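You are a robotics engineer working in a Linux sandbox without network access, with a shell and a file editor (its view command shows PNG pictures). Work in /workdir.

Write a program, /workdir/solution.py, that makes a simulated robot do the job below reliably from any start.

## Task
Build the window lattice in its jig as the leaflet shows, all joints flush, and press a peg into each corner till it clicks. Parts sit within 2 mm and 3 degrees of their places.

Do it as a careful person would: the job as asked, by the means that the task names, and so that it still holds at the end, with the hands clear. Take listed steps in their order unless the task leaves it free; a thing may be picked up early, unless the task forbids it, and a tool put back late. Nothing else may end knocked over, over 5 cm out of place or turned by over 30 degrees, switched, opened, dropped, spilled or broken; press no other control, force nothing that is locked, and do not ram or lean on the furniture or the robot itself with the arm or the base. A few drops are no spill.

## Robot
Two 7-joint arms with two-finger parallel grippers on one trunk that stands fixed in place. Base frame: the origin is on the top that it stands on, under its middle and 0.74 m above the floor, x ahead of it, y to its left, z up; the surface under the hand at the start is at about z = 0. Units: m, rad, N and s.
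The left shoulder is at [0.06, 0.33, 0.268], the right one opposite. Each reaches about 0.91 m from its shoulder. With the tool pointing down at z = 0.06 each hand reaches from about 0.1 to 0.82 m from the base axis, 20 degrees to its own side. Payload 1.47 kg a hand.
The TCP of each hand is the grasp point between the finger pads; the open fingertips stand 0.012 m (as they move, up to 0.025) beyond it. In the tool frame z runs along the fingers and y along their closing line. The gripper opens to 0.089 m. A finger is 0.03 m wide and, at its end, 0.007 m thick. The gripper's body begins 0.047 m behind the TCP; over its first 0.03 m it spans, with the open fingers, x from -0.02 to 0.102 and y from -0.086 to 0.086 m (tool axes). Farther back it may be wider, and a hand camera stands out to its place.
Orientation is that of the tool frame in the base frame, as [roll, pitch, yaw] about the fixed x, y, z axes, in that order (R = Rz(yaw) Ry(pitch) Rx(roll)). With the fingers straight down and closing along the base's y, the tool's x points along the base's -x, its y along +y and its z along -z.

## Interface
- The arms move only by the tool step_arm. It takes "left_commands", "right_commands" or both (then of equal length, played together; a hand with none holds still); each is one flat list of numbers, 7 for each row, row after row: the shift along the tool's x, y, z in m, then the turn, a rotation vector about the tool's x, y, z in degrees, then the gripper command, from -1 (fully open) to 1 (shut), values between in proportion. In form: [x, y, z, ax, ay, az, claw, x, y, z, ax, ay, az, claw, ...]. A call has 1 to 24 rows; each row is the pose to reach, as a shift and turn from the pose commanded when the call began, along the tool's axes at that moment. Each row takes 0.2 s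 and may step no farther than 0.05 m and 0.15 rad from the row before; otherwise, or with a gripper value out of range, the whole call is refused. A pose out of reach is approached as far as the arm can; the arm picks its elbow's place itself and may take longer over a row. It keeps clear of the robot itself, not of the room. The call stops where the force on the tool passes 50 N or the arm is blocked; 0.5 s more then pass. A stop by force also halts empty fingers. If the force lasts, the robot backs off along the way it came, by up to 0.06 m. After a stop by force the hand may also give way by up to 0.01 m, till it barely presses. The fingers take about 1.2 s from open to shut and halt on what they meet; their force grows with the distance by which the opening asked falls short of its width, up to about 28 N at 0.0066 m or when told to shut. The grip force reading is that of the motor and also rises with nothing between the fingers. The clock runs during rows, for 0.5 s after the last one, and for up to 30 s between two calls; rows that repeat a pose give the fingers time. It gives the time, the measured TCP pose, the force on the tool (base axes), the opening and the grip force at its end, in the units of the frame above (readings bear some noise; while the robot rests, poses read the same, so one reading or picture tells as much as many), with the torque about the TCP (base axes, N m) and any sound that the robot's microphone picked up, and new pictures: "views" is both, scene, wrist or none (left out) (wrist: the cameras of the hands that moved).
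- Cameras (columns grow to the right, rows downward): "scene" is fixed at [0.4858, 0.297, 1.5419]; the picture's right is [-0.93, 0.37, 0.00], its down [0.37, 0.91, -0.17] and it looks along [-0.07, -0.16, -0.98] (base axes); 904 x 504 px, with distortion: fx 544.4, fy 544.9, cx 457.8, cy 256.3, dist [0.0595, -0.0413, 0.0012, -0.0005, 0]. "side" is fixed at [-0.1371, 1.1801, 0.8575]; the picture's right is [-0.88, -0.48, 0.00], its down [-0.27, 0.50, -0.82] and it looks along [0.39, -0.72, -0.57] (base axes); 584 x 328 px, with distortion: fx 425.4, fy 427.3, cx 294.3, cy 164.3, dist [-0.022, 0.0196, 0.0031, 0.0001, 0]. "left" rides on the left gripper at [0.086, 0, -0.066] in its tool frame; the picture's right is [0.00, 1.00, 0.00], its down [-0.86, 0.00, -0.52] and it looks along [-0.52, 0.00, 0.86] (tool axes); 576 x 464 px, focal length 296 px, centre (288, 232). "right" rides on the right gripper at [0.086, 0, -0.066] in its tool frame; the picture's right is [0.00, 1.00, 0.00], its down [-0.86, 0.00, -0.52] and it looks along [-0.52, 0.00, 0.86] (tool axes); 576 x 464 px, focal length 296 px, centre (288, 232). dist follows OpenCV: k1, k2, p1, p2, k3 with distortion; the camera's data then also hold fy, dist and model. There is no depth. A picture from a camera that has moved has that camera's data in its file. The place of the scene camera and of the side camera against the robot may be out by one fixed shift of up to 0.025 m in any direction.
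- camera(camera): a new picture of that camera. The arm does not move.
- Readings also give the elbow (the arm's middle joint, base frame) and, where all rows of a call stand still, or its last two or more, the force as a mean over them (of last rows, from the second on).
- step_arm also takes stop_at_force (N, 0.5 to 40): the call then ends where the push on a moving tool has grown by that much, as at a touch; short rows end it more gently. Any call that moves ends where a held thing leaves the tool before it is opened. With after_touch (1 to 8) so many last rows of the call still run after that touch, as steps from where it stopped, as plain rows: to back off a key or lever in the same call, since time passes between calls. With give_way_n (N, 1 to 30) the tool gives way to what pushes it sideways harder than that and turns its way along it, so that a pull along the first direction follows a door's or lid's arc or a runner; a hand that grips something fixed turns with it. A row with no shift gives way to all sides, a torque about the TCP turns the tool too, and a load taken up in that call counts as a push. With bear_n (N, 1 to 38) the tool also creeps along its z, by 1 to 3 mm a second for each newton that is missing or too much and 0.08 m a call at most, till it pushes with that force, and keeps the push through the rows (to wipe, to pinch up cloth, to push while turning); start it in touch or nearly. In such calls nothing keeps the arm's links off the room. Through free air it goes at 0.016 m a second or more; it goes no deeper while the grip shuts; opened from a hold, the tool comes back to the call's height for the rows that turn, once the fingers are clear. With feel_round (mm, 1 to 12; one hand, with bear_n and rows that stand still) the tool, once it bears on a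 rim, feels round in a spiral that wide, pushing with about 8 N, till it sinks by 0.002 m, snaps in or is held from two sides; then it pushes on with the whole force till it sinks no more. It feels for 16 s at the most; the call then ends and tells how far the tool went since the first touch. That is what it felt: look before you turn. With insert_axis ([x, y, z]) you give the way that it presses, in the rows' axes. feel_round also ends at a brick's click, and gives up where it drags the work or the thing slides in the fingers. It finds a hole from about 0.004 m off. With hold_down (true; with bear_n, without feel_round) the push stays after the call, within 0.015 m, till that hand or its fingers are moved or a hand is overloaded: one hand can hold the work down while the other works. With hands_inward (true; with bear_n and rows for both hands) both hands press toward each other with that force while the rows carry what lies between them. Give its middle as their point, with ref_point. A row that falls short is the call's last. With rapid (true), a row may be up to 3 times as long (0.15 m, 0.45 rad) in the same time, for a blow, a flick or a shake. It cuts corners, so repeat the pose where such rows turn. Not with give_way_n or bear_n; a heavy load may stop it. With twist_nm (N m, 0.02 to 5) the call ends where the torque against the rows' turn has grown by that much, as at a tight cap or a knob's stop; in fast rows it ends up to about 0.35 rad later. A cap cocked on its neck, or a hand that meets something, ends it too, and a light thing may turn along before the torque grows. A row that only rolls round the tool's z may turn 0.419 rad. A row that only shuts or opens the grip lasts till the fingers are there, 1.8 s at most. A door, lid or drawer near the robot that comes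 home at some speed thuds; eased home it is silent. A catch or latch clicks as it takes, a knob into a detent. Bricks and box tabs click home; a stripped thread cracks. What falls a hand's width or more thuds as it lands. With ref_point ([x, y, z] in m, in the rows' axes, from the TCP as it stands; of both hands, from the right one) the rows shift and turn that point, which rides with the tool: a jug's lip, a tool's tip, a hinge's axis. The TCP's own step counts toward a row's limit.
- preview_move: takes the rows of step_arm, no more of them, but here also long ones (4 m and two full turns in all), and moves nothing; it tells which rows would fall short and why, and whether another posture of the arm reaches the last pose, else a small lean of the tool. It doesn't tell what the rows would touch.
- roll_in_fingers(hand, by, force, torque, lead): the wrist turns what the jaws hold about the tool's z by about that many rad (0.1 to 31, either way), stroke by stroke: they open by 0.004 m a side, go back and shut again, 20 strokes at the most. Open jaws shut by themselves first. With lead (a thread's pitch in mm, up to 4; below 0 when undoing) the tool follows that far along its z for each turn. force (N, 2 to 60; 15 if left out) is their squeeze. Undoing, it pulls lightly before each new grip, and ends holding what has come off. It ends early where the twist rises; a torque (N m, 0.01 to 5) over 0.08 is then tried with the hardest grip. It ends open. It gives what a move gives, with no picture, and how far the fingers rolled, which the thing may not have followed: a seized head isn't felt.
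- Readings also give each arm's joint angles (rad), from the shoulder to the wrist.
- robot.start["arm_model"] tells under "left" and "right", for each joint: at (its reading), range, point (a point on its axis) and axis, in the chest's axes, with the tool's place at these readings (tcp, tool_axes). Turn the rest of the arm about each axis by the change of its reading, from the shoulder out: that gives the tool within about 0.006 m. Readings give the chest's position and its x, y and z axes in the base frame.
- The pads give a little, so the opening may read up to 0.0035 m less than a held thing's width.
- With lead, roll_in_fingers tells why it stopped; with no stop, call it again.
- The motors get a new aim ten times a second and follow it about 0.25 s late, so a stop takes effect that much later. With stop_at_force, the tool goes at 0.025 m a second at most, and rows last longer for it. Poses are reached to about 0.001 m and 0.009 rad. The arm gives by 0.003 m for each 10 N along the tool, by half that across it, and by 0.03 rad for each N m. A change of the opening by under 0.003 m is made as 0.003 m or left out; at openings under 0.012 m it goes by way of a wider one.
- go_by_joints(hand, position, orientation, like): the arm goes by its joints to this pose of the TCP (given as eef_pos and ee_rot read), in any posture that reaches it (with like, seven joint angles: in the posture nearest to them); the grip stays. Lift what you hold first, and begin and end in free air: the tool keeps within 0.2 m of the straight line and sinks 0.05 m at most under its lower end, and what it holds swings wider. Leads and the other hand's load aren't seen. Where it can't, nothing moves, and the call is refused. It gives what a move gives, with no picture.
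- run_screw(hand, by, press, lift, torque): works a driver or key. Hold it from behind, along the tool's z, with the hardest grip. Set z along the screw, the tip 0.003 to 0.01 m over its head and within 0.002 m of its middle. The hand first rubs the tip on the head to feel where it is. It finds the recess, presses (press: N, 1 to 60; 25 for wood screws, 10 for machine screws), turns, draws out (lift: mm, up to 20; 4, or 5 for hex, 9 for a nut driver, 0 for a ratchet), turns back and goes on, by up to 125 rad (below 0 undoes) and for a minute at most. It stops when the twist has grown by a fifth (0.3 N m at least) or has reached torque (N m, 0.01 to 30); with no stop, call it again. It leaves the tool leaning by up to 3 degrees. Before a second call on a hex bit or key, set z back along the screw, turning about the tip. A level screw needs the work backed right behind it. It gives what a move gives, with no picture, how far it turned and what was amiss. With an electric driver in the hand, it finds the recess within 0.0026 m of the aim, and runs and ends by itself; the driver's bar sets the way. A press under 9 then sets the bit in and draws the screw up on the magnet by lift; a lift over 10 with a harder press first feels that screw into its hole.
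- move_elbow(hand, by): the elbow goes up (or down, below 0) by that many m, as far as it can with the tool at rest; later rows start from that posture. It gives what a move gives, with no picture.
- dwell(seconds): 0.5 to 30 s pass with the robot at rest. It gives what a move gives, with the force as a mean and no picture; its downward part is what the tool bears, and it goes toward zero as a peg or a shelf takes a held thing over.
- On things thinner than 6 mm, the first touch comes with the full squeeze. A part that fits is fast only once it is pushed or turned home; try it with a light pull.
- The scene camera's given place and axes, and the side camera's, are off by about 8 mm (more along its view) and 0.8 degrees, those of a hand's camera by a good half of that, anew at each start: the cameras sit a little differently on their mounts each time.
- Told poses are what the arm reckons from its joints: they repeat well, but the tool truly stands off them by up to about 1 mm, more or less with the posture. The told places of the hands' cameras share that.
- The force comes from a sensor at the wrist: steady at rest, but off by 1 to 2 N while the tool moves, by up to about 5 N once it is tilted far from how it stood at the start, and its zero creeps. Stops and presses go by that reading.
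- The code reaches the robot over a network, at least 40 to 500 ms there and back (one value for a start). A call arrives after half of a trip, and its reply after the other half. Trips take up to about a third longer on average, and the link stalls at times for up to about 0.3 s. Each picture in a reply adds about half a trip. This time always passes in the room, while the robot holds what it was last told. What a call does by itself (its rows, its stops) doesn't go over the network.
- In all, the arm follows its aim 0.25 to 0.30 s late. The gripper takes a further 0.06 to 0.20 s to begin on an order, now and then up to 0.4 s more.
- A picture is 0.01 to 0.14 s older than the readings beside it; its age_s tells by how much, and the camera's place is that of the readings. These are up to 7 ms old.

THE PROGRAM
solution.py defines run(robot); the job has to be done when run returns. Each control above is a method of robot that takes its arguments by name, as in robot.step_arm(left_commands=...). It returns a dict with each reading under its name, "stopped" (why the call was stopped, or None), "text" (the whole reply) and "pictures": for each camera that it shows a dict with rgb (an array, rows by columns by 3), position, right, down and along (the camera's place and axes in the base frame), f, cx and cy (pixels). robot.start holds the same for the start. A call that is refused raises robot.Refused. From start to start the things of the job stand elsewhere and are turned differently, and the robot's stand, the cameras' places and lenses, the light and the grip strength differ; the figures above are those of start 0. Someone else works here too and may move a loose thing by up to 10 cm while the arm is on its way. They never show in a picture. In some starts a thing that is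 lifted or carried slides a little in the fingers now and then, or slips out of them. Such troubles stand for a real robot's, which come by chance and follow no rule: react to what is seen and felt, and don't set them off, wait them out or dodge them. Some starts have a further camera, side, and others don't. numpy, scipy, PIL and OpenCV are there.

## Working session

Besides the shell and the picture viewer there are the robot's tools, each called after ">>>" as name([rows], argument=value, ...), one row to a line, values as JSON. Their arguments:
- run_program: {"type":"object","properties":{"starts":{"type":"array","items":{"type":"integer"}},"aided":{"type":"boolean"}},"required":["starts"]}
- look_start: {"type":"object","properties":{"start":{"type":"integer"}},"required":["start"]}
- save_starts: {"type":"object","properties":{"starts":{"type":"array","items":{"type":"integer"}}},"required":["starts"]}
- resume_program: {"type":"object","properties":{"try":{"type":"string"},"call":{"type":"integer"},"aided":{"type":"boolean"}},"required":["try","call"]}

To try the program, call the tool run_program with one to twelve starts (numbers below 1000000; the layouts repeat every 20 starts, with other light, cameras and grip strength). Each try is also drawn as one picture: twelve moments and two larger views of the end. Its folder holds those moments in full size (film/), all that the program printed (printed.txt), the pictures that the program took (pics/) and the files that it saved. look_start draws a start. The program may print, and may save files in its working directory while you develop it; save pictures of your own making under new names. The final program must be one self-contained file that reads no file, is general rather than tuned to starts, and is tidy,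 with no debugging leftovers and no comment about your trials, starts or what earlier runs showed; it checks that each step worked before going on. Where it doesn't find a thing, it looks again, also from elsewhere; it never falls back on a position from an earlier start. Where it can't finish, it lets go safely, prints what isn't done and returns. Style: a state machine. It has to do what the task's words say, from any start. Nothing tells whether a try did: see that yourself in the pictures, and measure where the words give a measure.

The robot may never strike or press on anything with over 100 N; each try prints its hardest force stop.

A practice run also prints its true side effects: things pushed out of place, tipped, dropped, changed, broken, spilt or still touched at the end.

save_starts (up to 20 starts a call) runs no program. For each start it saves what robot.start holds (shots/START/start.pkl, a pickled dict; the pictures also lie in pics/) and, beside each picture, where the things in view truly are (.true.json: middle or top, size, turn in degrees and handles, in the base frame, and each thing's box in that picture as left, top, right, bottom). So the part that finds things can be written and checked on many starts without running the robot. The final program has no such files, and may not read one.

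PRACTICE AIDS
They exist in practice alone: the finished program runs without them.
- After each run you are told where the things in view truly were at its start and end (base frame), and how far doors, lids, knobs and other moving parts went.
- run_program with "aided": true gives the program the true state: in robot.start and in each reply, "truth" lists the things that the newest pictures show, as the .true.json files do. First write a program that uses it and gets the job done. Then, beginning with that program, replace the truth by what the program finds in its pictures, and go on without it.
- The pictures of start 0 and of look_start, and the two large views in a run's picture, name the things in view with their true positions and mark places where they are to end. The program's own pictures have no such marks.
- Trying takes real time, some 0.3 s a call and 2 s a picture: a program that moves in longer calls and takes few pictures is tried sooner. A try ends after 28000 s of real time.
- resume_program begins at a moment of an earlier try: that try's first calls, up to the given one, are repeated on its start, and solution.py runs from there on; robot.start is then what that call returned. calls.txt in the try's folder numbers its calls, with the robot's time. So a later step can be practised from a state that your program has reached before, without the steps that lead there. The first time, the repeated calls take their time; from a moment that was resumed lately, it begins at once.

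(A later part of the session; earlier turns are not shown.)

>>> run_program(starts=[2], aided=true)

```text
start 2: the program ran to its end; ended at 155 s after 355 calls; force stops 0; side effects: none; picture: runs/016_start2/film.png
truly, at the start (base frame, m): lattice stile middle [0.283, 0.153, 0.011], turned -179.0 degrees; lower lattice bar middle [0.324, 0.27, 0.011], turned 0.0 degrees; lower lattice bar middle [0.392, 0.315, 0.011], turned -2.0 degrees; lower lattice bar middle [0.335, 0.36, 0.011], turned 2.0 degrees; lattice stile middle [0.328, 0.212, 0.011], turned 3.0 degrees; lattice rail middle [0.304, -0.209, 0.011], turned -8.0 degrees; cross lattice bar middle [0.375, -0.322, 0.011], turned -2.0 degrees; cross lattice bar middle [0.385, -0.374, 0.011], turned -1.0 degrees; cross lattice bar middle [0.385, -0.415, 0.011], turned -1.0 degrees; cross lattice bar middle [0.291, -0.478, 0.011], turned -6.0 degrees; lattice rail middle [0.506, -0.279, 0.011], turned -177.0 degrees; corner peg middle [0.162, 0.333, 0.008], turned 126.0 degrees; corner peg middle [0.509, 0.41, 0.008], turned 112.0 degrees; corner peg middle [0.604, 0.384, 0.008], turned 104.0 degrees; corner peg middle [0.27, 0.493, 0.008], turned 61.0 degrees; peg stand middle [0.373, 0.402, 0.011], turned -90.0 degrees
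truly, at the end (base frame, m): lattice stile middle [0.283, 0.153, 0.011], turned -179.0 degrees; lower lattice bar middle [0.324, 0.27, 0.011], turned 0.0 degrees; lower lattice bar middle [0.392, 0.315, 0.011], turned -2.0 degrees; lower lattice bar middle [0.335, 0.36, 0.011], turned 2.0 degrees; lattice stile middle [0.328, 0.212, 0.011], turned 3.0 degrees; lattice rail middle [0.304, -0.209, 0.011], turned -8.0 degrees; cross lattice bar middle [0.375, -0.322, 0.011], turned -2.0 degrees; cross lattice bar middle [0.385, -0.374, 0.011], turned -1.0 degrees; cross lattice bar middle [0.385, -0.415, 0.011], turned -1.0 degrees; cross lattice bar middle [0.291, -0.478, 0.011], turned -6.0 degrees; lattice rail middle [0.506, -0.279, 0.011], turned -177.0 degrees; corner peg middle [0.162, 0.333, 0.008], turned 126.0 degrees; corner peg middle [0.509, 0.41, 0.008], turned 112.0 degrees; corner peg middle [0.604, 0.384, 0.008], turned 104.0 degrees; corner peg middle [0.27, 0.493, 0.008], turned 61.0 degrees; peg stand middle [0.373, 0.402, 0.011], turned -90.0 degrees
 -30     0    0    0    0    0   17   15   15   12   12   12   11
 -22     0    0    0    0    0   19   17   15   12   12   12   11
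   0    19   19   19   19   19   19   19   19   19   19   19   19
  30     0   12   12   12   12   15   15   17    0    0    0    0
  45     0  -11   12   12   12   12   15   17   17    0    0    0
  57     0  -11   11   12   12   12   15   17   19    0    0    0
  66     0    0   11   11   12   12   13   17   19    0    0    0
  72     0    0   11   11   12   12   12   17    0    0    0    0
```

```bash
cd /workdir && wc -l src/*.py && cat build.sh
```

```text
   94 src/a_head.py
  114 src/b_kit.py
   78 src/c_view.py
   92 src/d_fit.py
   61 src/d_jig.py
  144 src/d_parts.py
   79 src/d_pegs.py
  225 src/e_arm.py
   71 src/f_grips.py
  489 src/g_job.py
 1447 total
#!/bin/bash
# ./build.sh -> lib only; ./build.sh dev [extra.py] -> solution with wrapper; ./build.sh final
cd /workdir
cat src/*.py > dev/lib.py
case $1 in
dev) cat dev/lib.py $2 dev/wrap.py > solution.py;;
resume) (cat dev/lib.py $4; python3 -c "
import pickle
print('RESUME=',repr([s for s in pickle.load(open('runs/$2/snaps.pkl','rb')) if s[0]==$3][0]))"; cat dev/wrap.py) > solution.py;;
final) grep -v '^ *trace(' dev/lib.py > solution.py;;
esac
```

```bash
cd /workdir && cat src/a_head.py src/b_kit.py src/c_view.py src/d_fit.py
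```

```text
"""Builds the window lattice in its jig and pegs its corners.

The left hand lays the stiles and lower bars and sets the pegs, the right hand lays the
rails and cross bars. Everything is located with the hand cameras, by fitting the edges
of the kit's parts to the pictures. Lengths are in m, angles in rad, poses are 4 x 4.
"""
from contextlib import suppress
from dataclasses import dataclass, replace
from enum import Enum, auto
from functools import cached_property
from itertools import product

import cv2
import numpy as np
from numpy.linalg import inv, norm
from scipy.optimize import least_squares
from scipy.spatial.transform import Rotation

MM = 0.001
DEG = np.pi / 180
X, Y, Z = np.eye(3)

# ---------------------------------------------------------------------------- poses

FINGERS_DOWN = np.diag([-1.0, 1.0, -1.0, 1.0])


def pose_at(position=(0, 0, 0), yaw=0.0, pitch=0.0, roll=0.0):
    pose = np.eye(4)
    pose[:3, :3] = Rotation.from_euler("ZYX", [yaw, pitch, roll]).as_matrix()
    pose[:3, 3] = position
    return pose


def tool_at(position, yaw=0.0, tilt=0.0, roll=0.0):
    """A tool pose. At yaw 0 the camera is on the robot's side; a positive tilt raises it."""
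    return pose_at(position, yaw, tilt, roll) @ FINGERS_DOWN


def angles_of(pose):
    """Yaw, pitch and roll, as pose_at takes them."""
    return np.array([np.arctan2(pose[1, 0], pose[0, 0]),
                     -np.arcsin(np.clip(pose[2, 0], -1, 1)),
                     np.arctan2(pose[2, 1], pose[2, 2])])


def yaw_of(tool):
    return angles_of(tool @ FINGERS_DOWN)[0]


def tilt_of(tool):
    return angles_of(tool @ FINGERS_DOWN)[1]


def nudge(step):
    """The pose made of a shift, step[:3], and a rotation vector, step[3:]."""
    pose = np.eye(4)
    pose[:3, :3] = cv2.Rodrigues(np.array(step[3:6], float))[0]
    pose[:3, 3] = step[:3]
    return pose


def step_of(pose):
    """The inverse of nudge."""
    return np.r_[pose[:3, 3], Rotation.from_matrix(pose[:3, :3]).as_rotvec()]


def shifted(pose, shift):
    moved = pose.copy()
    moved[:3, 3] += shift
    return moved


def at_height(pose, z):
    return shifted(pose, (z - pose[2, 3]) * Z)


def apply(pose, points):
    return np.asarray(points) @ pose[:3, :3].T + pose[:3, 3]


def gap(a, b):
    """The distance and the angle between two poses."""
    step = step_of(inv(a) @ b)
    return norm(step[:3]), norm(step[3:])


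def wrap(angle, near=0.0, period=2 * np.pi):
    return (angle - near + period / 2) % period - period / 2 + near


def unit(vectors):
    return vectors / (norm(vectors, axis=-1, keepdims=True) + 1e-12)


# -------------------------------------------------------------------------- the kit
# An outline is an array of edge samples: point, direction, and the way into the face.
# That way rises at the foot of a chamfer.


def edge(start, end, inward, spacing=5 * MM):
    start, end = np.array(start), np.array(end)
    count = max(3, round(norm(end - start) / spacing))
    return [(p, unit(end - start), inward) for p in np.linspace(start, end, count + 2)[1:-1]]


def rim(centre, radius, count=12):
    """The edge of a hole in a level face."""
    spokes = [np.array([np.cos(a), np.sin(a), 0]) for a in np.arange(count) * 2 * np.pi / count]
    return [(centre + radius * spoke, np.cross(Z, spoke), spoke) for spoke in spokes]


def placed(pose, outline):
    moved = outline @ pose[:3, :3].T
    moved[:, 0] += pose[:3, 3]
    return moved


def lands(half_length, slots):
    """The stretches between slots that are given as (middle, half width)."""
    cuts = [-half_length, *(c + s * w for c, w in sorted(slots) for s in (-1, 1)), half_length]
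    return list(zip(cuts[::2], cuts[1::2]))


BAR_HEIGHT = 22 * MM
CHAMFER = 1.2 * MM
PLAY = 0.25 * MM
HOLE_RADIUS = 4.15 * MM
PLATE_TOP, COMB_TOP = 12 * MM, 20 * MM
LATTICE_TOP = PLATE_TOP + BAR_HEIGHT
JIG_HALF = np.array([147, 141.4]) * MM


@dataclass(frozen=True)
class Kind:
    """A kind of bar. Its frame lies in its middle, with x along it and z up.

    A bar that has toppled is the same kind with `turns` quarter turns about x.
    """

    name: str
    half_length: float
    half_width: float
    seats: tuple
    upper: bool
    colour: str
    grip_depth: float = 17 * MM
    turns: int = 0

    @property
    def half_size(self):
        section = self.half_width, BAR_HEIGHT / 2
        return np.array([self.half_length, *(section[::-1] if self.turns % 2 else section)])

    @property
    def notches(self):
        return [(c, k.half_width + PLAY) for k in KINDS if k.upper != self.upper for c in k.seats]

    def seat(self, offset):
        """The bar's pose in the jig's frame."""
        z = PLATE_TOP + BAR_HEIGHT / 2
        return pose_at((offset, 0, z), 90 * DEG) if self.upper else pose_at((0, offset, z))

    @cached_property
    def outline(self):
        """The edges of the face that is on top."""
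        length, width, top = self.half_size
        opens = np.round(apply(pose_at(roll=self.turns * 90 * DEG), -Z if self.upper else Z))
        edges = []
        for s in (1, -1):
            edges += edge((s * length, -width, top), (s * length, width, top), -s * X, 2 * MM)
            for start, end in lands(length, self.notches if opens[2] == 1 or opens[1] == s else []):
                edges += edge((start, s * width, top), (end, s * width, top), -s * Y)
            for x in (middle + s * half for middle, half in self.notches):
                if opens[2] == 1:
                    edges += edge((x, -width, top - CHAMFER), (x, width, top - CHAMFER), s * X + Z, 4 * MM)
                elif opens[1]:
                    edges += edge((x, 0, top), (x, opens[1] * width, top), s * X)
        if self is RAIL:
            edges += [e for x in STILE.seats for e in rim((x, 0, top), HOLE_RADIUS)]
        return np.array(edges)


STILE = Kind("stile", 138 * MM, 11 * MM, (-0.110, 0.110), False, "red")
LOWER = Kind("lower bar", 138 * MM, 6 * MM, (-0.054, 0.0, 0.054), False, "pale")
RAIL = Kind("rail", 136 * MM, 11 * MM, (0.112, -0.112), True, "red", 12 * MM)
CROSS = Kind("cross bar", 136 * MM, 6 * MM, (0.066, -0.066, 0.022, -0.022), True, "yellow")
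KINDS = (STILE, LOWER, RAIL, CROSS)


def jig_outline():
    pockets = [(c, w - PLAY / 2) for c, w in RAIL.notches]
    back, front, z = STILE.half_length + PLAY, 127 * MM, COMB_TOP - CHAMFER
    edges = []
    for s in (1, -1):
        for start, end in lands(JIG_HALF[1], pockets):
            edges += edge((s * front, start, z), (s * front, end, z), s * X + Z)
        for c, w in pockets:
            edges += edge((s * back, c - w, z), (s * back, c + w, z), s * X + Z)
            for t in (1, -1):
                edges += edge((s * back, c + t * w, z), (s * front, c + t * w, z), t * Y + Z)
        y = s * JIG_HALF[1]
        edges += edge((-0.115, y, PLATE_TOP), (0.115, y, PLATE_TOP), -s * Y, 10 * MM)
    return np.array(edges)


JIG_OUTLINE = jig_outline()


# ------------------------------------------------------------------------- pictures

FINGER_REACH = 25 * MM
FULL_OPENING = 89 * MM
CAMERA_PLACE = np.array([0.086, 0.0, -0.066])


def eye_at(eye, yaw, tilt):
    """The tool pose that brings the camera to that place."""
    tool = tool_at((0, 0, 0), yaw, tilt)
    return shifted(tool, eye - apply(tool, CAMERA_PLACE))


class View:
    """A picture with its camera; `told` is the camera's pose before its mount is corrected."""

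    def __init__(self, picture, tool=None, opening=None, mount=np.eye(4), table_tone=0):
        self.rgb = np.asarray(picture["rgb"], np.float32)
        self.focal = picture["f"]
        self.centre = np.array([picture["cx"], picture["cy"]]) - 0.5
        self.tool, self.opening, self.table_tone = tool, opening, table_tone
        self.told = np.eye(4)
        self.told[:3] = np.transpose([picture[k] for k in ("right", "down", "along", "position")])
        if tool is not None:
            self.told[:3, 3] = apply(tool, CAMERA_PLACE)
        self.pose = self.told @ mount

    @property
    def eye(self):
        return self.pose[:3, 3]

    def project(self, points, pose=None):
        pose = self.pose if pose is None else pose
        local = (points - pose[:3, 3]) @ pose[:3, :3]
        return local[..., :2] / np.maximum(local[..., 2:], MM) * self.focal + self.centre

    def on_plane(self, pixels, z):
        flat = (np.asarray(pixels) - self.centre) / self.focal
        rays = flat @ self.pose[:3, :2].T + self.pose[:3, 2]
        return self.eye + rays * (z - self.eye[2]) / rays[..., 2:]

    @cached_property
    def clear(self):
        """1 where the hand's own fingers don't hide the scene."""
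        mask = np.zeros(self.rgb.shape[:2], np.float32)
        mask[2:-2, 2:-2] = 1
        if self.tool is None:
            return mask
        half = self.opening / 2
        tip = FINGER_REACH - 13 * MM * (self.opening / FULL_OPENING) ** 3
        # Sections of a finger: distance from its tip, its inner face and its outer face.
        sections = np.array([[-1, -0.5, 8], [19, -0.5, 8], [20, -0.5, 14], [40, -0.5, 15],
                             [50, 0, 22], [100, 5, 72]]) * MM
        solids = [[(x, side * (half + y), tip - back)
                   for back, *faces in sections[k:k + 2] for x in (-0.017, 0.017) for y in faces]
                  for side, k in product((1, -1), range(len(sections) - 1))]
        body = list(product((-0.02, 0.02), (-0.06, 0.06), (-0.045, -0.08)))
        for corners in solids + [body]:
            cv2.fillConvexPoly(mask, cv2.convexHull(np.int32(self.project(apply(self.tool, corners)))), 0)
        return mask

    @cached_property
    def tones(self):
        """Lightness, redness and yellowness, as logarithms and relative to the table's."""
        red, green, blue = np.log(cv2.GaussianBlur(self.rgb, (0, 0), 0.8) + 6).transpose(2, 0, 1)
        return np.dstack([(red + green) / 2, red - green, green - blue]) - np.float32(self.table_tone)

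    def sees(self, points):
        return sample(self.clear, self.project(points)) > 0.99


def sample(image, pixels, method=cv2.INTER_LINEAR):
    """The image's values at fractional pixels; 0 outside it."""
    grid = np.float32(np.clip(pixels, -9, 9999))
    values = cv2.remap(image, grid if grid.ndim == 3 else grid.reshape(1, -1, 2), None, method)
    return values.reshape(grid.shape[:-1] + image.shape[2:])


# --------------------------------------------------------------------- edge fitting


def find_edges(view, pose, outline, reach):
    """Looks across each sample of an outline, at that pose in the camera's frame, for its edge.

    Returns the pixels found, the outward normals, and which samples were seen and found.
    """
    points, along, inward = placed(pose, outline).transpose(1, 0, 2)
    at, ahead, inside = (view.project(points + MM * d, np.eye(4)) for d in (0, along, inward))
    tangent = unit(ahead - at)
    normal = tangent[:, ::-1] * [1, -1]
    normal *= np.where(np.sum(normal * (inside - at), 1) > 0, -1, 1)[:, None]
    steps = np.arange(-reach - 1.5, reach + 1.6, 0.5)
    line = at[:, None] + steps[:, None] * normal[:, None]
    sight = (inv(pose)[:3, 3] - outline[:, 0]) * outline[:, 2]
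    grazed_chamfer = (outline[:, 2, 2] == 1) & (norm(sight[:, :2], axis=1) > sight[:, 2])
    seen = (sample(view.clear, line).min(1) > 0.99) & (points[:, 2] > 0.02) & ~grazed_chamfer
    colours = np.mean([sample(view.rgb, line + k * tangent[:, None], cv2.INTER_CUBIC)
                       for k in (-1, 0, 1)], axis=0)
    face = colours[:, :2].mean(1, keepdims=True)
    # Shade changes the lightness within a face, so a change of hue counts for more.
    change = colours - face
    change -= 0.5 * unit(face) * np.sum(change * unit(face), 2, keepdims=True)
    distance = norm(change, axis=2) / (norm(face, axis=2) + 60)
    slope = distance[:, 2:] - distance[:, :-2]
    peak = slope[:, 1:-1].argmax(1) + 1
    before, best, after = (slope[np.arange(len(at)), peak + k] for k in (-1, 0, 1))
    offset = steps[peak + 1] + 0.25 * (after - before) / np.maximum(2 * best - before - after, 1e-6)
    found = seen & (best > 0.018) & (best >= np.maximum(before, after))
    return at + np.where(found, offset, 0)[:, None] * normal, normal, seen, found


def solve(views, outline, poses_in_views, spread, reaches):
    """Fits the parameters of poses_in_views, which start at 0 and are known to `spread`.

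    `outline` is an array, or a function of the eye's place in the model's frame. Returns the
    parameters and, for each view, which samples were seen and which of them matched.
    """
    spread = np.asarray(spread, float)
    x = np.zeros(len(spread))

    def misses(x):
        return [np.sum((view.project(apply(pose, points), np.eye(4)) - pixels) * normal, 1)
                for view, pose, (points, pixels, normal, _, _)
                in zip(views, poses_in_views(x * spread), matches)]

    for reach in reaches:
        matches = []
        for view, pose in zip(views, poses_in_views(x * spread)):
            edges = outline(inv(pose)[:3, 3]) if callable(outline) else outline
            matches.append((edges[:, 0], *find_edges(view, pose, edges, reach)))
        found = np.concatenate([m[4] for m in matches])
        miss = np.concatenate(misses(x))[found]
        slopes = np.transpose([(np.concatenate(misses(x + d))[found] - miss) / 0.01
                               for d in 0.01 * np.eye(len(x))])
        step = np.zeros(len(x))
        for scale in np.geomspace(reach, max(0.4, reach / 6), 6):
            weighted = slopes.T / (1 + ((miss + slopes @ step) / scale) ** 2)
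            step = -np.linalg.solve(weighted @ slopes + np.eye(len(x)), weighted @ miss + x)
        x += step
    return x * spread, [(m[3], m[4] & (abs(miss) < 1)) for m, miss in zip(matches, misses(x))]


@dataclass
class Fit:
    """A fitted pose, with the outline's samples that were seen and that matched, view after view."""

    pose: np.ndarray
    seen: np.ndarray
    matched: np.ndarray

    def share(self, which):
        which = np.resize(which, len(self.seen))
        return self.matched[which].sum() / max(self.seen[which].sum(), 5)

    @property
    def support(self):
        return self.matched.sum() / max(self.seen.sum(), 12)


def leeway(shift, turn):
    """How far a pose may be off, from mm and degrees along and about its own axes."""
    return np.r_[np.ones(3) * shift * MM, np.ones(3) * turn * DEG]


def fit(views, outline, pose, spread, reaches=(4, 3, 2, 1.5)):
    starts = [inv(view.pose) @ pose for view in views]
    step, marks = solve(views, outline, lambda x: [s @ nudge(x) for s in starts], spread, reaches)
    return Fit(pose @ nudge(step), *np.hstack(marks))
```

```bash
cd /workdir && cat src/d_jig.py src/d_parts.py src/d_pegs.py
```

```text
# ------------------------------------------------------------------ finding the jig


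def level_grid(low, high, z, pitch):
    x, y = np.meshgrid(*(np.arange(a, b, pitch) for a, b in zip(low, high)), indexing="ij")
    return np.dstack([x, y, np.full(x.shape, z)])


def spot_jig(views):
    """The rough pose of the jig's green plate, or None."""
    pitch = 3 * MM
    grid = level_grid((0, -0.55), (0.8, 0.55), PLATE_TOP, pitch)
    green = np.zeros(grid.shape[:2], np.float32)
    for view in views:
        redness, seen = sample(view.tones[..., 1], view.project(grid)), view.sees(grid)
        if seen.any():
            green[seen & (redness < np.percentile(redness[seen], 65) - 0.2)] = 1
    size = int(0.26 / pitch)
    share = cv2.blur(green, (size, size), borderType=cv2.BORDER_CONSTANT)
    if share.max() < 0.7:
        return None
    middle = grid[np.unravel_index(share.argmax(), share.shape)]
    green = cv2.morphologyEx(green, cv2.MORPH_OPEN, np.ones((9, 9))) > 0
    plate = grid[green & (abs(grid - middle).max(2) < 0.17)]
    centre, (along, across), angle = cv2.minAreaRect(np.float32(plate[:, :2] / MM))
    return pose_at((*np.multiply(centre, MM), 0), wrap(angle * DEG, 0, 90 * DEG))


def calibrate(views):
    """The camera's mount and the jig's pose, from views of the jig from several sides."""
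    sightings = []
    for view in views:
        rough = spot_jig([view])
        if rough is not None:
            tries = [fit([view], JIG_OUTLINE, rough @ pose_at(shift * X), leeway((10, 10, 5), (0.5, 0.5, 3)),
                         (6, 5, 4, 3, 2)) for shift in (0, -7 * MM, 7 * MM)]
            best = max(tries, key=lambda f: f.support)
            if best.support > 0.6:
                sightings.append((view, inv(view.pose) @ best.pose))
    if len(sightings) < len(views):
        return None
    first = views[0].pose @ sightings[0][1]
    jig = pose_at((*first[:2, 3], 0), angles_of(first)[0])
    spread = np.r_[leeway(5, 0.5), leeway((20, 20, 0.2), (0.03, 0.03, 3))]

    def poses(x):
        return [inv(view.told @ nudge(x[:6])) @ jig @ nudge(x[6:]) for view in views]

    def misses(x):
        points = JIG_OUTLINE[::10, 0]
        pairs = zip(poses(x * spread), sightings)
        return np.r_[np.ravel([apply(a, points) - apply(b, points) for a, (_, b) in pairs]) / MM, x]

    rough = least_squares(misses, np.zeros(12)).x * spread
    step, marks = solve(views, JIG_OUTLINE, lambda x: poses(rough + x), spread, (3, 2, 1.5))
    if min(Fit(jig, *mark).support for mark in marks) < 0.55:
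        return None
    x = rough + step
    return nudge(x[:6]), jig @ nudge(x[6:])


# ----------------------------------------------------------------- finding the bars

# For each wood: weights of the tones that make it stand out, and its tones.
WOODS = {"red": ((1.4, 4.0, 0.0), (0.08, 0.23, 0.10)),
         "pale": ((1.8, -1.5, -1.5), (0.48, -0.08, -0.03)),
         "yellow": ((1.2, -1.0, 3.0), (0.33, 0.06, 0.24))}
PLATE_TONE = (-0.07, -0.29, -0.04)
FLAT = leeway((4, 4, 0.5), (0.2, 0.2, 2))
LOOSE = leeway((4, 4, 4), (1, 1, 2))


def table_tone(view):
    grid = level_grid(view.eye[:2] - 0.2, view.eye[:2] + 0.2, 0, 5 * MM)
    return view.table_tone + np.median(sample(view.tones, view.project(grid))[view.sees(grid)], axis=0)


def stripes(view, kind):
    """Level poses of bar-long stripes of the kind's wood, best first."""
    pitch, radius, z = 2 * MM, 0.45, BAR_HEIGHT - 5 * MM
    middle = view.on_plane(view.centre, z)[:2]
    grid = level_grid(middle - radius, middle + radius, z, pitch)
    wood = sample(view.tones @ np.float32(WOODS[kind.colour][0]), view.project(grid))
    wood[~view.sees(grid)] = np.nan
    size, length = len(grid), int(2 * kind.half_length / pitch) | 1
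    peaks = []
    for angle in np.arange(0, 180, 1.5):
        turn = cv2.getRotationMatrix2D((size / 2, size / 2), angle, 1)
        flat = cv2.warpAffine(wood, turn, (size, size), flags=cv2.WARP_INVERSE_MAP | cv2.INTER_LINEAR,
                              borderValue=np.nan)
        for flank in (4, 7):
            inner = np.minimum(np.roll(flat, flank - 3, 1), np.roll(flat, 3 - flank, 1))
            ridge = np.nan_to_num(inner - np.maximum(np.roll(flat, flank, 1), np.roll(flat, -flank, 1)))
            score = cv2.blur(np.clip(2 * ridge, 0, 1), (1, length), borderType=cv2.BORDER_CONSTANT)
            tops = (score > 0.2) & (score == cv2.dilate(score, np.ones((length, 7), np.uint8)))
            for row, column in zip(*np.nonzero(tops)):
                place = middle - radius + pitch * (turn @ [column, row, 1])[::-1]
                peaks.append((score[row, column], place, angle * DEG))
    found = []
    for _, place, yaw in sorted(peaks, key=lambda peak: -peak[0]):
        pose = pose_at((*place, z), wrap(yaw, 0, np.pi))
        if not any(same_bar(pose, other) for other in found) and wood_of(view, pose) == kind.colour:
            found.append(pose)
    return found[:10]


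def same_bar(a, b):
    along, across, _ = abs((inv(b) @ a)[:3, 3])
    return along < 0.15 and across < 9 * MM and abs(a[:3, 0] @ b[:3, 0]) > np.cos(12 * DEG)


def wood_of(view, stripe):
    """Which wood shows along a stripe; or "table" or "plate"."""
    points = apply(stripe, np.linspace(-0.13 * X, 0.13 * X, 60))
    tones = {"table": (0, 0, 0), "plate": PLATE_TONE, **{name: wood[1] for name, wood in WOODS.items()}}
    seen = sample(view.tones, view.project(points))[view.sees(points)]
    nearest = norm((seen[:, None] - list(tones.values())) * (0.2, 1, 1), axis=2).argmin(1)
    return list(tones)[np.bincount(nearest, minlength=1).argmax()]


@dataclass
class Sighting:
    """A bar as it lies, with a mark from 0 to 1 for how well it fits the pictures."""

    kind: Kind
    pose: np.ndarray
    mark: float


def fit_bar(views, kind, pose, reaches=(3, 2, 1.5)):
    result = fit(views, kind.outline, pose, LOOSE, reaches)
    x, across = kind.outline[:, 0, 0], abs(kind.outline[:, 1, 0]) < 0.9
    weakest = min(result.share(part) for part in (across, x > 0.1, x < -0.1))
    return Sighting(kind, result.pose, (result.support + weakest) / 2)


def fit_sides(views, kind, axis, eye, lifts):
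    """Fits the two long sides of a bar that lay along that axis as seen from the eye."""
    length, width, top = kind.half_size
    sides = np.array([e for s in (1, -1) for e in edge((-length, s * width, top), (length, s * width, top), -s * Y)])
    rays = apply(axis, [-length * X, length * X]) - eye
    fits = []
    for *heights, aside in product(lifts, lifts, (0, -4 * MM, 4 * MM)):
        ends = eye + rays * (np.c_[heights] + top - eye[2]) / rays[:, 2:]
        x, y, z = unit(ends[1] - ends[0])
        pose = pose_at(ends.mean(0), np.arctan2(y, x), -np.arcsin(z)) @ pose_at(aside * Y)
        fits.append(fit(views, sides, pose, LOOSE if len(lifts) > 1 else FLAT, (5, 3, 2)))
    return max(fits, key=lambda result: result.support).pose


def slide_home(views, kind, pose):
    """The best fit of a bar that lies somewhere along that pose's x axis."""
    across = kind.outline[abs(kind.outline[:, 1, 0]) < 0.9]

    def edges_found(start):
        return sum(find_edges(view, inv(view.pose) @ start, outline, 1.5)[3].mean()
                   for view in views for outline in (across, kind.outline))

    starts = sorted((pose @ pose_at(slide * MM * X) for slide in range(-60, 61, 2)), key=edges_found)
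    return max((fit_bar(views, kind, start) for start in starts[-8:]), key=lambda bar: bar.mark)


def make_out_bar(views, kind, axis, eye):
    """The bar near that axis: upright on the table if that fits, else raised, tilted or toppled."""
    bars = [slide_home(views, kind, fit_sides(views, kind, axis, eye, [0]))]
    if bars[0].mark < 0.7:
        for lies in ((kind, replace(kind, turns=2)), (replace(kind, turns=1), replace(kind, turns=3))):
            pose = fit_sides(views, lies[0], axis, eye, [0, 0.017, 0.034])
            bars += [slide_home(views, lie, pose) for lie in lies]
    return max(bars, key=lambda bar: bar.mark - 0.05 * bool(bar.kind.turns))


def fit_held_bar(view, kind, expected):
    """The pose of the bar in the fingers, where it may have sunk and pivoted."""
    best = fit([view], kind.outline, expected, leeway((1, 1, 0.15), (0.2, 0.1, 0.5)), (5, 3, 2, 2))
    pivot = pose_at(apply(inv(expected), view.tool[:3, 3]) * X)
    needed = best.support + 0.12
    for sunk, pitch in product((0, 3, 6, 9), range(-15, 16, 3)) if needed < 1 else ():
        slid = expected @ pivot @ pose_at(-sunk * MM * Z, pitch=pitch * DEG) @ inv(pivot)
        result = fit([view], kind.outline, slid, leeway((2, 1, 1), (0.2, 1, 0.5)), (5, 3, 2, 2))
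        if result.support > needed:
            best, needed = result, result.support
    return best


def hidden_by(kind, pose, eye, points):
    """Which points a bar at that pose hides from the eye, or nearly hides."""
    eye, points = apply(inv(pose), eye), apply(inv(pose), points)
    half = kind.half_size + 1.5 * MM
    crossings = (np.array([-half, half])[:, None] - eye) / (points - eye + 1e-9)
    return crossings.min(0).max(1) < np.minimum(crossings.max(0).min(1), 1)


def refit_jig(view, jig, laid, held=()):
    """The jig's pose as this view shows it, from its own edges and those of the bars laid."""
    bars = [(kind, kind.seat(offset)) for kind, offset in laid]
    eye = apply(inv(jig), view.eye)
    outlines = [placed(pose, kind.outline) for kind, pose in bars] + [JIG_OUTLINE]
    for k, bar in enumerate(bars + [(kind, inv(jig) @ pose) for kind, pose in held]):
        outlines = [edges if k == j < len(bars) else edges[~hidden_by(*bar, eye, edges[:, 0])]
                    for j, edges in enumerate(outlines)]
    return fit([view], np.concatenate(outlines), jig, leeway((1, 1, 0.2), (0.05, 0.05, 0.3)), (4, 3, 2, 1.5))


# ----------------------------------------------------------------- finding the pegs
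# A peg's frame lies in the middle of its head, with x toward its tip.

HEAD_RADIUS = 8 * MM
PEG_CROWN, PEG_SHOULDER, PEG_TIP = -7.75 * MM, 5.25 * MM, 25.25 * MM
PEG_PROFILES = ([(PEG_CROWN, 5.5 * MM), (-PEG_SHOULDER, HEAD_RADIUS), (PEG_SHOULDER, HEAD_RADIUS)],
                [(PEG_SHOULDER, 4 * MM), (PEG_TIP - 3 * MM, 4 * MM), (PEG_TIP, 2.5 * MM)])
PEG_SOLIDS = [np.array([(x, r * np.cos(a), r * np.sin(a)) for x, r in profile for a in np.arange(24) * 15 * DEG])
              for profile in PEG_PROFILES]
PEG_WEIGHTS = np.float32((-1, 0.8, 0))
# The ways in which a peg rests, as its pitch and its height: lying level, lying on its
# tip, hanging in a hole of its stand, and standing on its head.
PEG_RESTS = ((0, HEAD_RADIUS), (13 * DEG, 9 * MM), (90 * DEG, 31 * MM), (-90 * DEG, -PEG_CROWN))


def peg_outline(eye):
    """The silhouette of head and shaft as seen from the eye."""
    sight = unit(-eye)
    plane = np.linalg.svd(sight[None])[2][1:]

    def flatten(points):
        return np.float32((points - eye) @ plane.T / ((points - eye) @ sight)[:, None] * norm(eye) / MM)

    hulls = [solid[cv2.convexHull(flatten(solid), returnPoints=False)[:, 0]] for solid in PEG_SOLIDS]
    edges = []
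    for hull, other in zip(hulls, hulls[::-1]):
        sides = np.roll(hull, -1, 0) - hull
        lengths = norm(sides @ plane.T, axis=1)
        stations = np.arange(0, lengths.sum(), 2 * MM)
        side = np.searchsorted(lengths.cumsum(), stations)
        points = hull[side] + sides[side] * (1 - (lengths.cumsum()[side] - stations) / lengths[side])[:, None]
        inward = unit(np.cross(sides[side], sight))
        inward *= np.sign(np.sum(inward * (hull.mean(0) - points), 1))[:, None]
        cover = flatten(other)
        free = [cv2.pointPolygonTest(cover, point.tolist(), True) < -0.7 for point in flatten(points)]
        edges.append(np.stack([points, np.cross(inward, sight), inward], 1)[free])
    return np.concatenate(edges)


def dark_spots(view):
    """Places that look like a peg's head, best first."""
    pitch, radius = 2 * MM, view.eye[2]
    middle = view.on_plane(view.centre, 0)[:2]
    grid = level_grid(middle - radius, middle + radius, HEAD_RADIUS, pitch)
    dark = sample(view.tones @ PEG_WEIGHTS, view.project(grid))
    dark = np.where(view.sees(grid), np.minimum(dark, 0.7), 0.2)

    def around(distance):
        steps = np.round(np.array(rim((0, 0, 0), distance / pitch))[:, 0, :2]).astype(int)
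        return np.sort([np.roll(dark, step, (0, 1)) for step in steps], axis=0)

    score = cv2.GaussianBlur(np.minimum(dark, around(5 * MM)[2]) - around(15 * MM)[7], (0, 0), 0.7)
    tops = (score > 0.1) & (score == cv2.dilate(score, np.ones((13, 13), np.uint8)))
    return grid[tops][np.argsort(-score[tops])][:30]


def peg_mark(view, pose):
    """The share of the silhouette at which a peg's dark wood stands out from what is around it."""
    points, _, inward = placed(pose, peg_outline(apply(inv(pose), view.eye))).transpose(1, 0, 2)
    inside, outside = (sample(view.tones, view.project(points + d * inward)) for d in (2 * MM, -2.5 * MM))
    dark = (inside @ PEG_WEIGHTS > 0.25) & ((inside - outside) @ PEG_WEIGHTS > 0.15)
    return np.sum(dark & view.sees(points)) / (len(points) + 3)


def make_out_peg(views, spot, eye):
    """The best fit of a peg whose head was seen at that spot from the eye."""
    pegs = []
    for pitch, z in PEG_RESTS:
        head = eye + (spot - eye) * (z - eye[2]) / (spot[2] - eye[2])
        upright = abs(pitch) > 1
        spread = leeway((1, 4, 4), 0.5) if upright else leeway((4, 4, 0.3), (0.1, 0.5, 20))
        for yaw in [0] if upright else range(0, 360, 20):
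            pose = fit(views, peg_outline, pose_at(head, yaw * DEG, pitch), spread, (6, 4, 2, 1.5)).pose
            result = fit(views, peg_outline, pose_at(pose[:3, 3], angles_of(pose)[0], pitch), spread, [1.5])
            mark = np.mean([peg_mark(view, result.pose) for view in views])
            pegs.append(Sighting(None, result.pose, (2 * mark + result.support) / 3))
    return max(pegs, key=lambda peg: peg.mark)
```

```bash
cd /workdir && cat src/e_arm.py src/f_grips.py
```

```text
# ----------------------------------------------------------------------------- arms

TRAVEL_HEIGHT = 0.18
# The corners of the camera, the gripper's body and the wrist, in the tool's frame.
HAND = np.array([*product([0.105], (-0.03, 0.03), (-0.045, -0.11)),
                 *product((-0.02, 0.02), (-0.07, 0.07), [-0.04]),
                 *product((-0.045, 0.045), (-0.045, 0.045), (-0.11, -0.2, -0.3))])


def in_the_open(points, jig):
    """Which points keep clear of the leaflet, which leans back behind the jig, and of the wall."""
    x, y, z = apply(inv(jig), points).T
    at_leaflet = (x > 0.16 + 0.4 * z) & (abs(y) < 0.25) & (z < 0.28)
    return ~at_leaflet & (x < 0.35)


class Setback(Exception):
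    """A step didn't work out; the state machine recovers and tries again."""


class Arm:
    """One arm with its gripper and camera."""

    def __init__(self, robot, name, readings):
        self.robot, self.name, self.readings = robot, name, readings
        self.side = 1 if name == "left" else -1
        self.model = robot.start["arm_model"][name]
        self.chest = np.array(robot.start["chest position"])
        self.shoulder = self.chest + self.model["point"][0]
        self.height_error = 0.0
        self.mount = np.eye(4)
        self.jig = None
        self.table_tone = np.zeros(3)
        self.aim = self.pose
        self.asked_opening = self.opening
        self.heard = ""

    def read(self, key):
        return self.readings[f"{self.name}_{key}"]

    @property
    def pose(self):
        return pose_at(self.read("eef_pos") - self.height_error * Z, *self.read("ee_rot")[::-1])

    @property
    def opening(self):
        return self.read("gripper_width")

    @property
    def force(self):
        return np.array(self.read("force"))

    def heard_click(self):
        return any(line.startswith("heard") and ("snap" in line or "click" in line)
                   for line in self.heard.splitlines())

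    def look(self):
        picture = self.robot.camera(camera=self.name)["pictures"][self.name]
        return View(picture, self.pose, self.opening, self.mount, self.table_tone)

    def middle_yaw(self, pose):
        """The tool's yaw at which the last joint would be in the middle of its range."""
        wrist = apply(pose, -0.2 * Z) - self.shoulder
        return np.arctan2(wrist[1], wrist[0]) + np.pi

    def twist(self, pose):
        """How far the last joint would be from the middle of its range."""
        return abs(wrap(yaw_of(pose) - self.middle_yaw(pose)))

    def tool_for(self, joints):
        """The tool's pose at these joint angles."""
        model = self.model
        tool = pose_at(model["tcp"])
        tool[:3, :3] = np.transpose(model["tool_axes"])
        for angle, zero, point, axis in reversed(list(zip(joints, model["at"], model["point"], model["axis"]))):
            tool = nudge([*point, *np.multiply(axis, angle - zero)]) @ shifted(tool, np.negative(point))
        return shifted(tool, self.chest)

    def posture(self, pose):
        """The joint angles that come nearest to the pose with the elbow upright."""
        middle = self.middle_yaw(pose)
        guess = [self.side * (np.pi - middle), 0, 0, 2.2, 0, 1.2, self.side * wrap(yaw_of(pose) - middle)]
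        return least_squares(lambda q: np.append(self.tool_for(q) - pose, q[2]), guess, max_nfev=15).x

    def suits(self, pose):
        """Whether the hand has room at that pose, and the arm is likely to reach it."""
        if self.jig is not None and not in_the_open(apply(pose, HAND), self.jig).all():
            return False
        joints = self.posture(pose)
        excess = joints - np.clip(joints, *np.transpose(self.model["range"]))
        return (self.twist(pose) < 170 * DEG and abs(excess).max() < 0.12
                and gap(self.tool_for(joints), pose)[0] < MM)

    def path(self, goals, stride, turn):
        """Poses through the goals, turning the way that keeps the last joint in its range."""
        last = np.r_[self.aim[:3, 3], angles_of(self.aim @ FINGERS_DOWN)]
        last[3] = wrap(last[3], self.middle_yaw(self.aim) + self.side * self.read("joint angles")[6])
        poses = []
        for goal in goals:
            end = np.r_[goal[:3, 3], angles_of(goal @ FINGERS_DOWN)]
            middle = self.middle_yaw(goal)
            end[3] = wrap(end[3], np.clip(last[3], middle - 15 * DEG, middle + 15 * DEG))
            way = end - last
            count = int(max(norm(way[:3]) / stride, norm(way[3:]) / turn)) + 1
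            poses += [tool_at(q[:3], *q[3:]) for q in np.linspace(last, end, count + 1)[1:]]
            last = end
        return poses

    def rows(self, poses):
        claw = np.clip(1 - 2 * self.asked_opening / FULL_OPENING, -1, 1)
        steps = [step_of(inv(self.aim) @ pose) for pose in poses]
        numbers = [float(v) for step in steps for v in (*step[:3], *step[3:] / DEG, claw)]
        return {f"{self.name}_commands": numbers}

    def play(self, poses, **options):
        """Runs the poses as rows. Returns why the arm stopped early, or None."""
        for first in range(0, len(poses), 20):
            batch = poses[first:first + 20]
            reply = self.robot.step_arm(**self.rows(batch), **options)
            self.readings.update(reply)
            self.heard += reply["text"] + "\n"
            self.aim = batch[-1]
            if reply["stopped"]:
                self.aim = self.pose
                return reply["stopped"]
            if "out of reach" in reply["text"]:
                self.aim = self.pose
                raise Setback(f"the {self.name} hand fell short")
        return None

    def trust_reading(self, share):
        """Draws the pose believed to be commanded toward the measured one."""
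        self.aim = self.aim @ nudge(share * step_of(inv(self.aim) @ self.pose))

    def can_reach(self, *goals):
        reply = self.robot.preview_move(**self.rows(self.path(goals, 0.1, 0.6)[-24:]))
        return "fall short" not in reply["text"]

    def move(self, *goals, speed=0.2, spin=0.6):
        stopped = self.play(self.path(goals, speed * 0.2, spin * 0.2))
        distance, angle = gap(self.pose, goals[-1])
        if stopped or distance > 10 * MM or angle > 4 * DEG:
            self.trust_reading(1)
            raise Setback(f"the {self.name} hand didn't get there ({stopped})")
        self.trust_reading(0.3)

    def swing(self, goal):
        """Goes by the joints to a pose in free air. Returns False if there is no way."""
        try:
            reply = self.robot.go_by_joints(
                hand=self.name, position=(goal[:3, 3] + self.height_error * Z).tolist(),
                orientation=angles_of(goal)[::-1].tolist(), like=self.posture(goal).tolist())
        except self.robot.Refused:
            return False
        self.readings.update(reply)
        self.aim = self.pose if reply["stopped"] else goal
        if reply["stopped"]:
            raise Setback(f"the {self.name} hand didn't get there ({reply['stopped']})")
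        return True

    def approach(self, goal, *later, opening=FULL_OPENING):
        """Goes to the goal over the top of everything, if it and the later poses are in reach."""
        if not all(self.suits(pose) for pose in (goal, *later)):
            return False
        self.rise(TRAVEL_HEIGHT)
        self.asked_opening = opening
        if not (self.swing(at_height(goal, max(goal[2, 3], TRAVEL_HEIGHT))) and self.can_reach(goal, *later)):
            return False
        self.move(goal)
        return True

    def travel(self, goal):
        if not self.approach(goal):
            raise Setback(f"out of the {self.name} hand's reach")

    def park(self):
        self.travel(tool_at(self.shoulder + (0.24, self.side * 0.2, 0.08), self.side * 150 * DEG))

    def straighten(self):
        """Brings the elbow back up if it has had to lean aside."""
        if abs(self.read("joint angles")[2]) > 0.9:
            self.move(at_height(self.aim, max(self.aim[2, 3], 0.14)), speed=0.1)
            self.swing(self.aim)

    def settle(self, goal):
        """Homes in on a near pose. A small sway first gets the motors past their dead band."""
        for attempt in range(3):
            distance, angle = gap(self.pose, goal)
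            if distance < (0.6 + 0.1 * attempt) * MM and angle < 0.004 + 0.001 * attempt:
                return
            self.trust_reading(0.5 if attempt else 0)
            sway = shifted(goal, 1.5 * MM * Z) @ pose_at(roll=(-1) ** attempt * 0.7 * DEG)
            self.play(self.path([sway], 0.01, 0.05) + [sway, sway, goal, goal])

    def feel(self, shift, force, **options):
        """Shifts the tool slowly. Returns whether a touch of that force ended the move."""
        start = self.aim
        stopped = self.play(self.path([shifted(start, shift)], 4 * MM, 0.05), stop_at_force=force, **options)
        if stopped:
            self.aim = shifted(start, unit(shift) * (unit(shift) @ (self.pose - start)[:3, 3]))
        return bool(stopped)

    def press(self, force, done):
        """Pushes down ever harder, yielding sideways, until done() or until that force is reached."""
        rest = self.force
        for _ in range(16):
            push = self.force - rest
            if done() or push[2] > force:
                return
            inward = unit((self.shoulder - self.aim[:3, 3]) * (1, 1, 0))
            goal = shifted(self.aim, (0.2 * push * (1, 1, 0) + inward - 3 * Z) * MM)
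            self.play(self.path([goal], 2 * MM, 0.05))

    def rise(self, height):
        """Withdraws the fingers along their length, then goes up to that height, or as far as it can."""
        clear = self.aim @ pose_at(-0.03 * Z)
        if self.aim[2, 3] < height - 0.01:
            with suppress(Setback):
                self.move(clear, at_height(clear, max(clear[2, 3], height)), speed=0.12)

    def grip(self, opening):
        self.asked_opening = opening
        self.play([self.aim])

# ---------------------------------------------------------------------------- grips

PEG_TILT = 57 * DEG


def grip_places(kind):
    """Where along a bar the fingers will fit into the lattice, in groups, best first.

    A toppled bar is taken toward one end, which leaves room for the other hand.
    """
    if kind.turns:
        return (-0.075,), (-0.1,)
    return ((-0.027, 0.027), (-0.08, 0.08)) if kind.upper else ((0,), (-0.044, 0.044), (-0.086, 0.086))


def grip_on(kind, along, spare=0.0):
    """The tool's pose in the frame of a bar that it grips from above."""
    top = kind.half_size[2]
    return tool_at((along, 0, max(top - kind.grip_depth, 3 * MM - top) + spare + FINGER_REACH))


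def bar_grips(arm, bar):
    """Tool poses that grip the bar, each with the pose that the bar then takes, best first."""
    kind, (yaw, pitch, roll) = bar.kind, angles_of(bar.pose)
    middle = np.r_[bar.pose[:2, 3], max(bar.pose[2, 3], kind.half_size[2])]
    outward = middle[1] - arm.jig[1, 3]
    # Far from the jig the hand leans inward, away from whatever stands next to the workplace.
    lean = 12 * DEG * np.sign(outward) * (abs(outward) > 0.41)
    frames = [pose_at(middle, yaw, pitch, roll + lean * np.cos(yaw)) @ pose_at(yaw=turn) for turn in (0, np.pi)]
    for places in grip_places(kind):
        for frame, along in product(sorted(frames, key=lambda f: arm.twist(f @ FINGERS_DOWN)), places):
            yield frame @ grip_on(kind, along, 0.012 * abs(lean)), frames[0]


def clutter(views, points):
    """How unlike the bare table these points of it look, from 0 to 1."""
    tones = [np.where(view.sees(points)[:, None], sample(view.tones, view.project(points)), 1) for view in views]
    return np.clip(norm(np.array(tones) * (3, 8, 8), axis=2) - 0.6, 0, 1).mean()


def low_grip(tilt):
    """The tool pose that has its pads round a head that lies on the origin, just clear of the ground."""
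    if not tilt:
        return tool_at((FINGER_REACH + 1.5 * MM) * Z)
    tool = tool_at((0, 0, 0), tilt=tilt)
    corner = np.array([np.sign(tilt) * 8 * MM * np.cos(tilt) ** 2, 0, 1.2 * MM])
    return shifted(tool, corner - apply(tool, (-0.015 * np.sign(tilt), 0, FINGER_REACH)))


def peg_grips(arm, peg, views):
    """Tool poses that take a peg across its head or end to end, each with that width, best first."""
    yaw, pitch, _ = angles_of(peg)
    ground = max(peg[2, 3] - HEAD_RADIUS, 0) * (peg[2, 3] > 15 * MM)
    if abs(pitch) > 80 * DEG:
        yaw, ways = 0, [((0, 0, 0), turn * DEG, 2 * HEAD_RADIUS, 0) for turn in range(0, 360, 45)]
    else:
        ways = [((along, 0, 0), turn, 2 * HEAD_RADIUS, abs(along) * 8)
                for along, turn in product((0, 0.008, -0.008), (0, np.pi))]
        ways += [(((PEG_CROWN + PEG_TIP) / 2, aside, 0), turn, PEG_TIP - PEG_CROWN, abs(aside) * 8)
                 for aside, turn in product((0, 0.009, -0.009), (np.pi / 2, -np.pi / 2))]
    grips = []
    for (place, turn, width, off_centre), tilt in product(ways, (0, 30 * DEG, -22 * DEG, PEG_TILT)):
        frame = pose_at((*peg[:2, 3], ground), yaw) @ pose_at(place, turn)
        tool = frame @ low_grip(tilt)
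        beneath = [(x, s * (width / 2 + y), 0) for x in np.linspace(-0.015, 0.015, 11)
                   for y in np.linspace(0.005, 0.012, 4) for s in (1, -1)]
        cost = (clutter(views, apply(frame, beneath)) * (not ground) + off_centre + 9 * width
                + max(0.3 * tilt, -0.6 * tilt) + 0.01 * arm.twist(tool))
        if not (tilt and off_centre):
            grips.append((cost, tool, width))
    return [grip[1:] for grip in sorted(grips, key=lambda grip: grip[0])]
```

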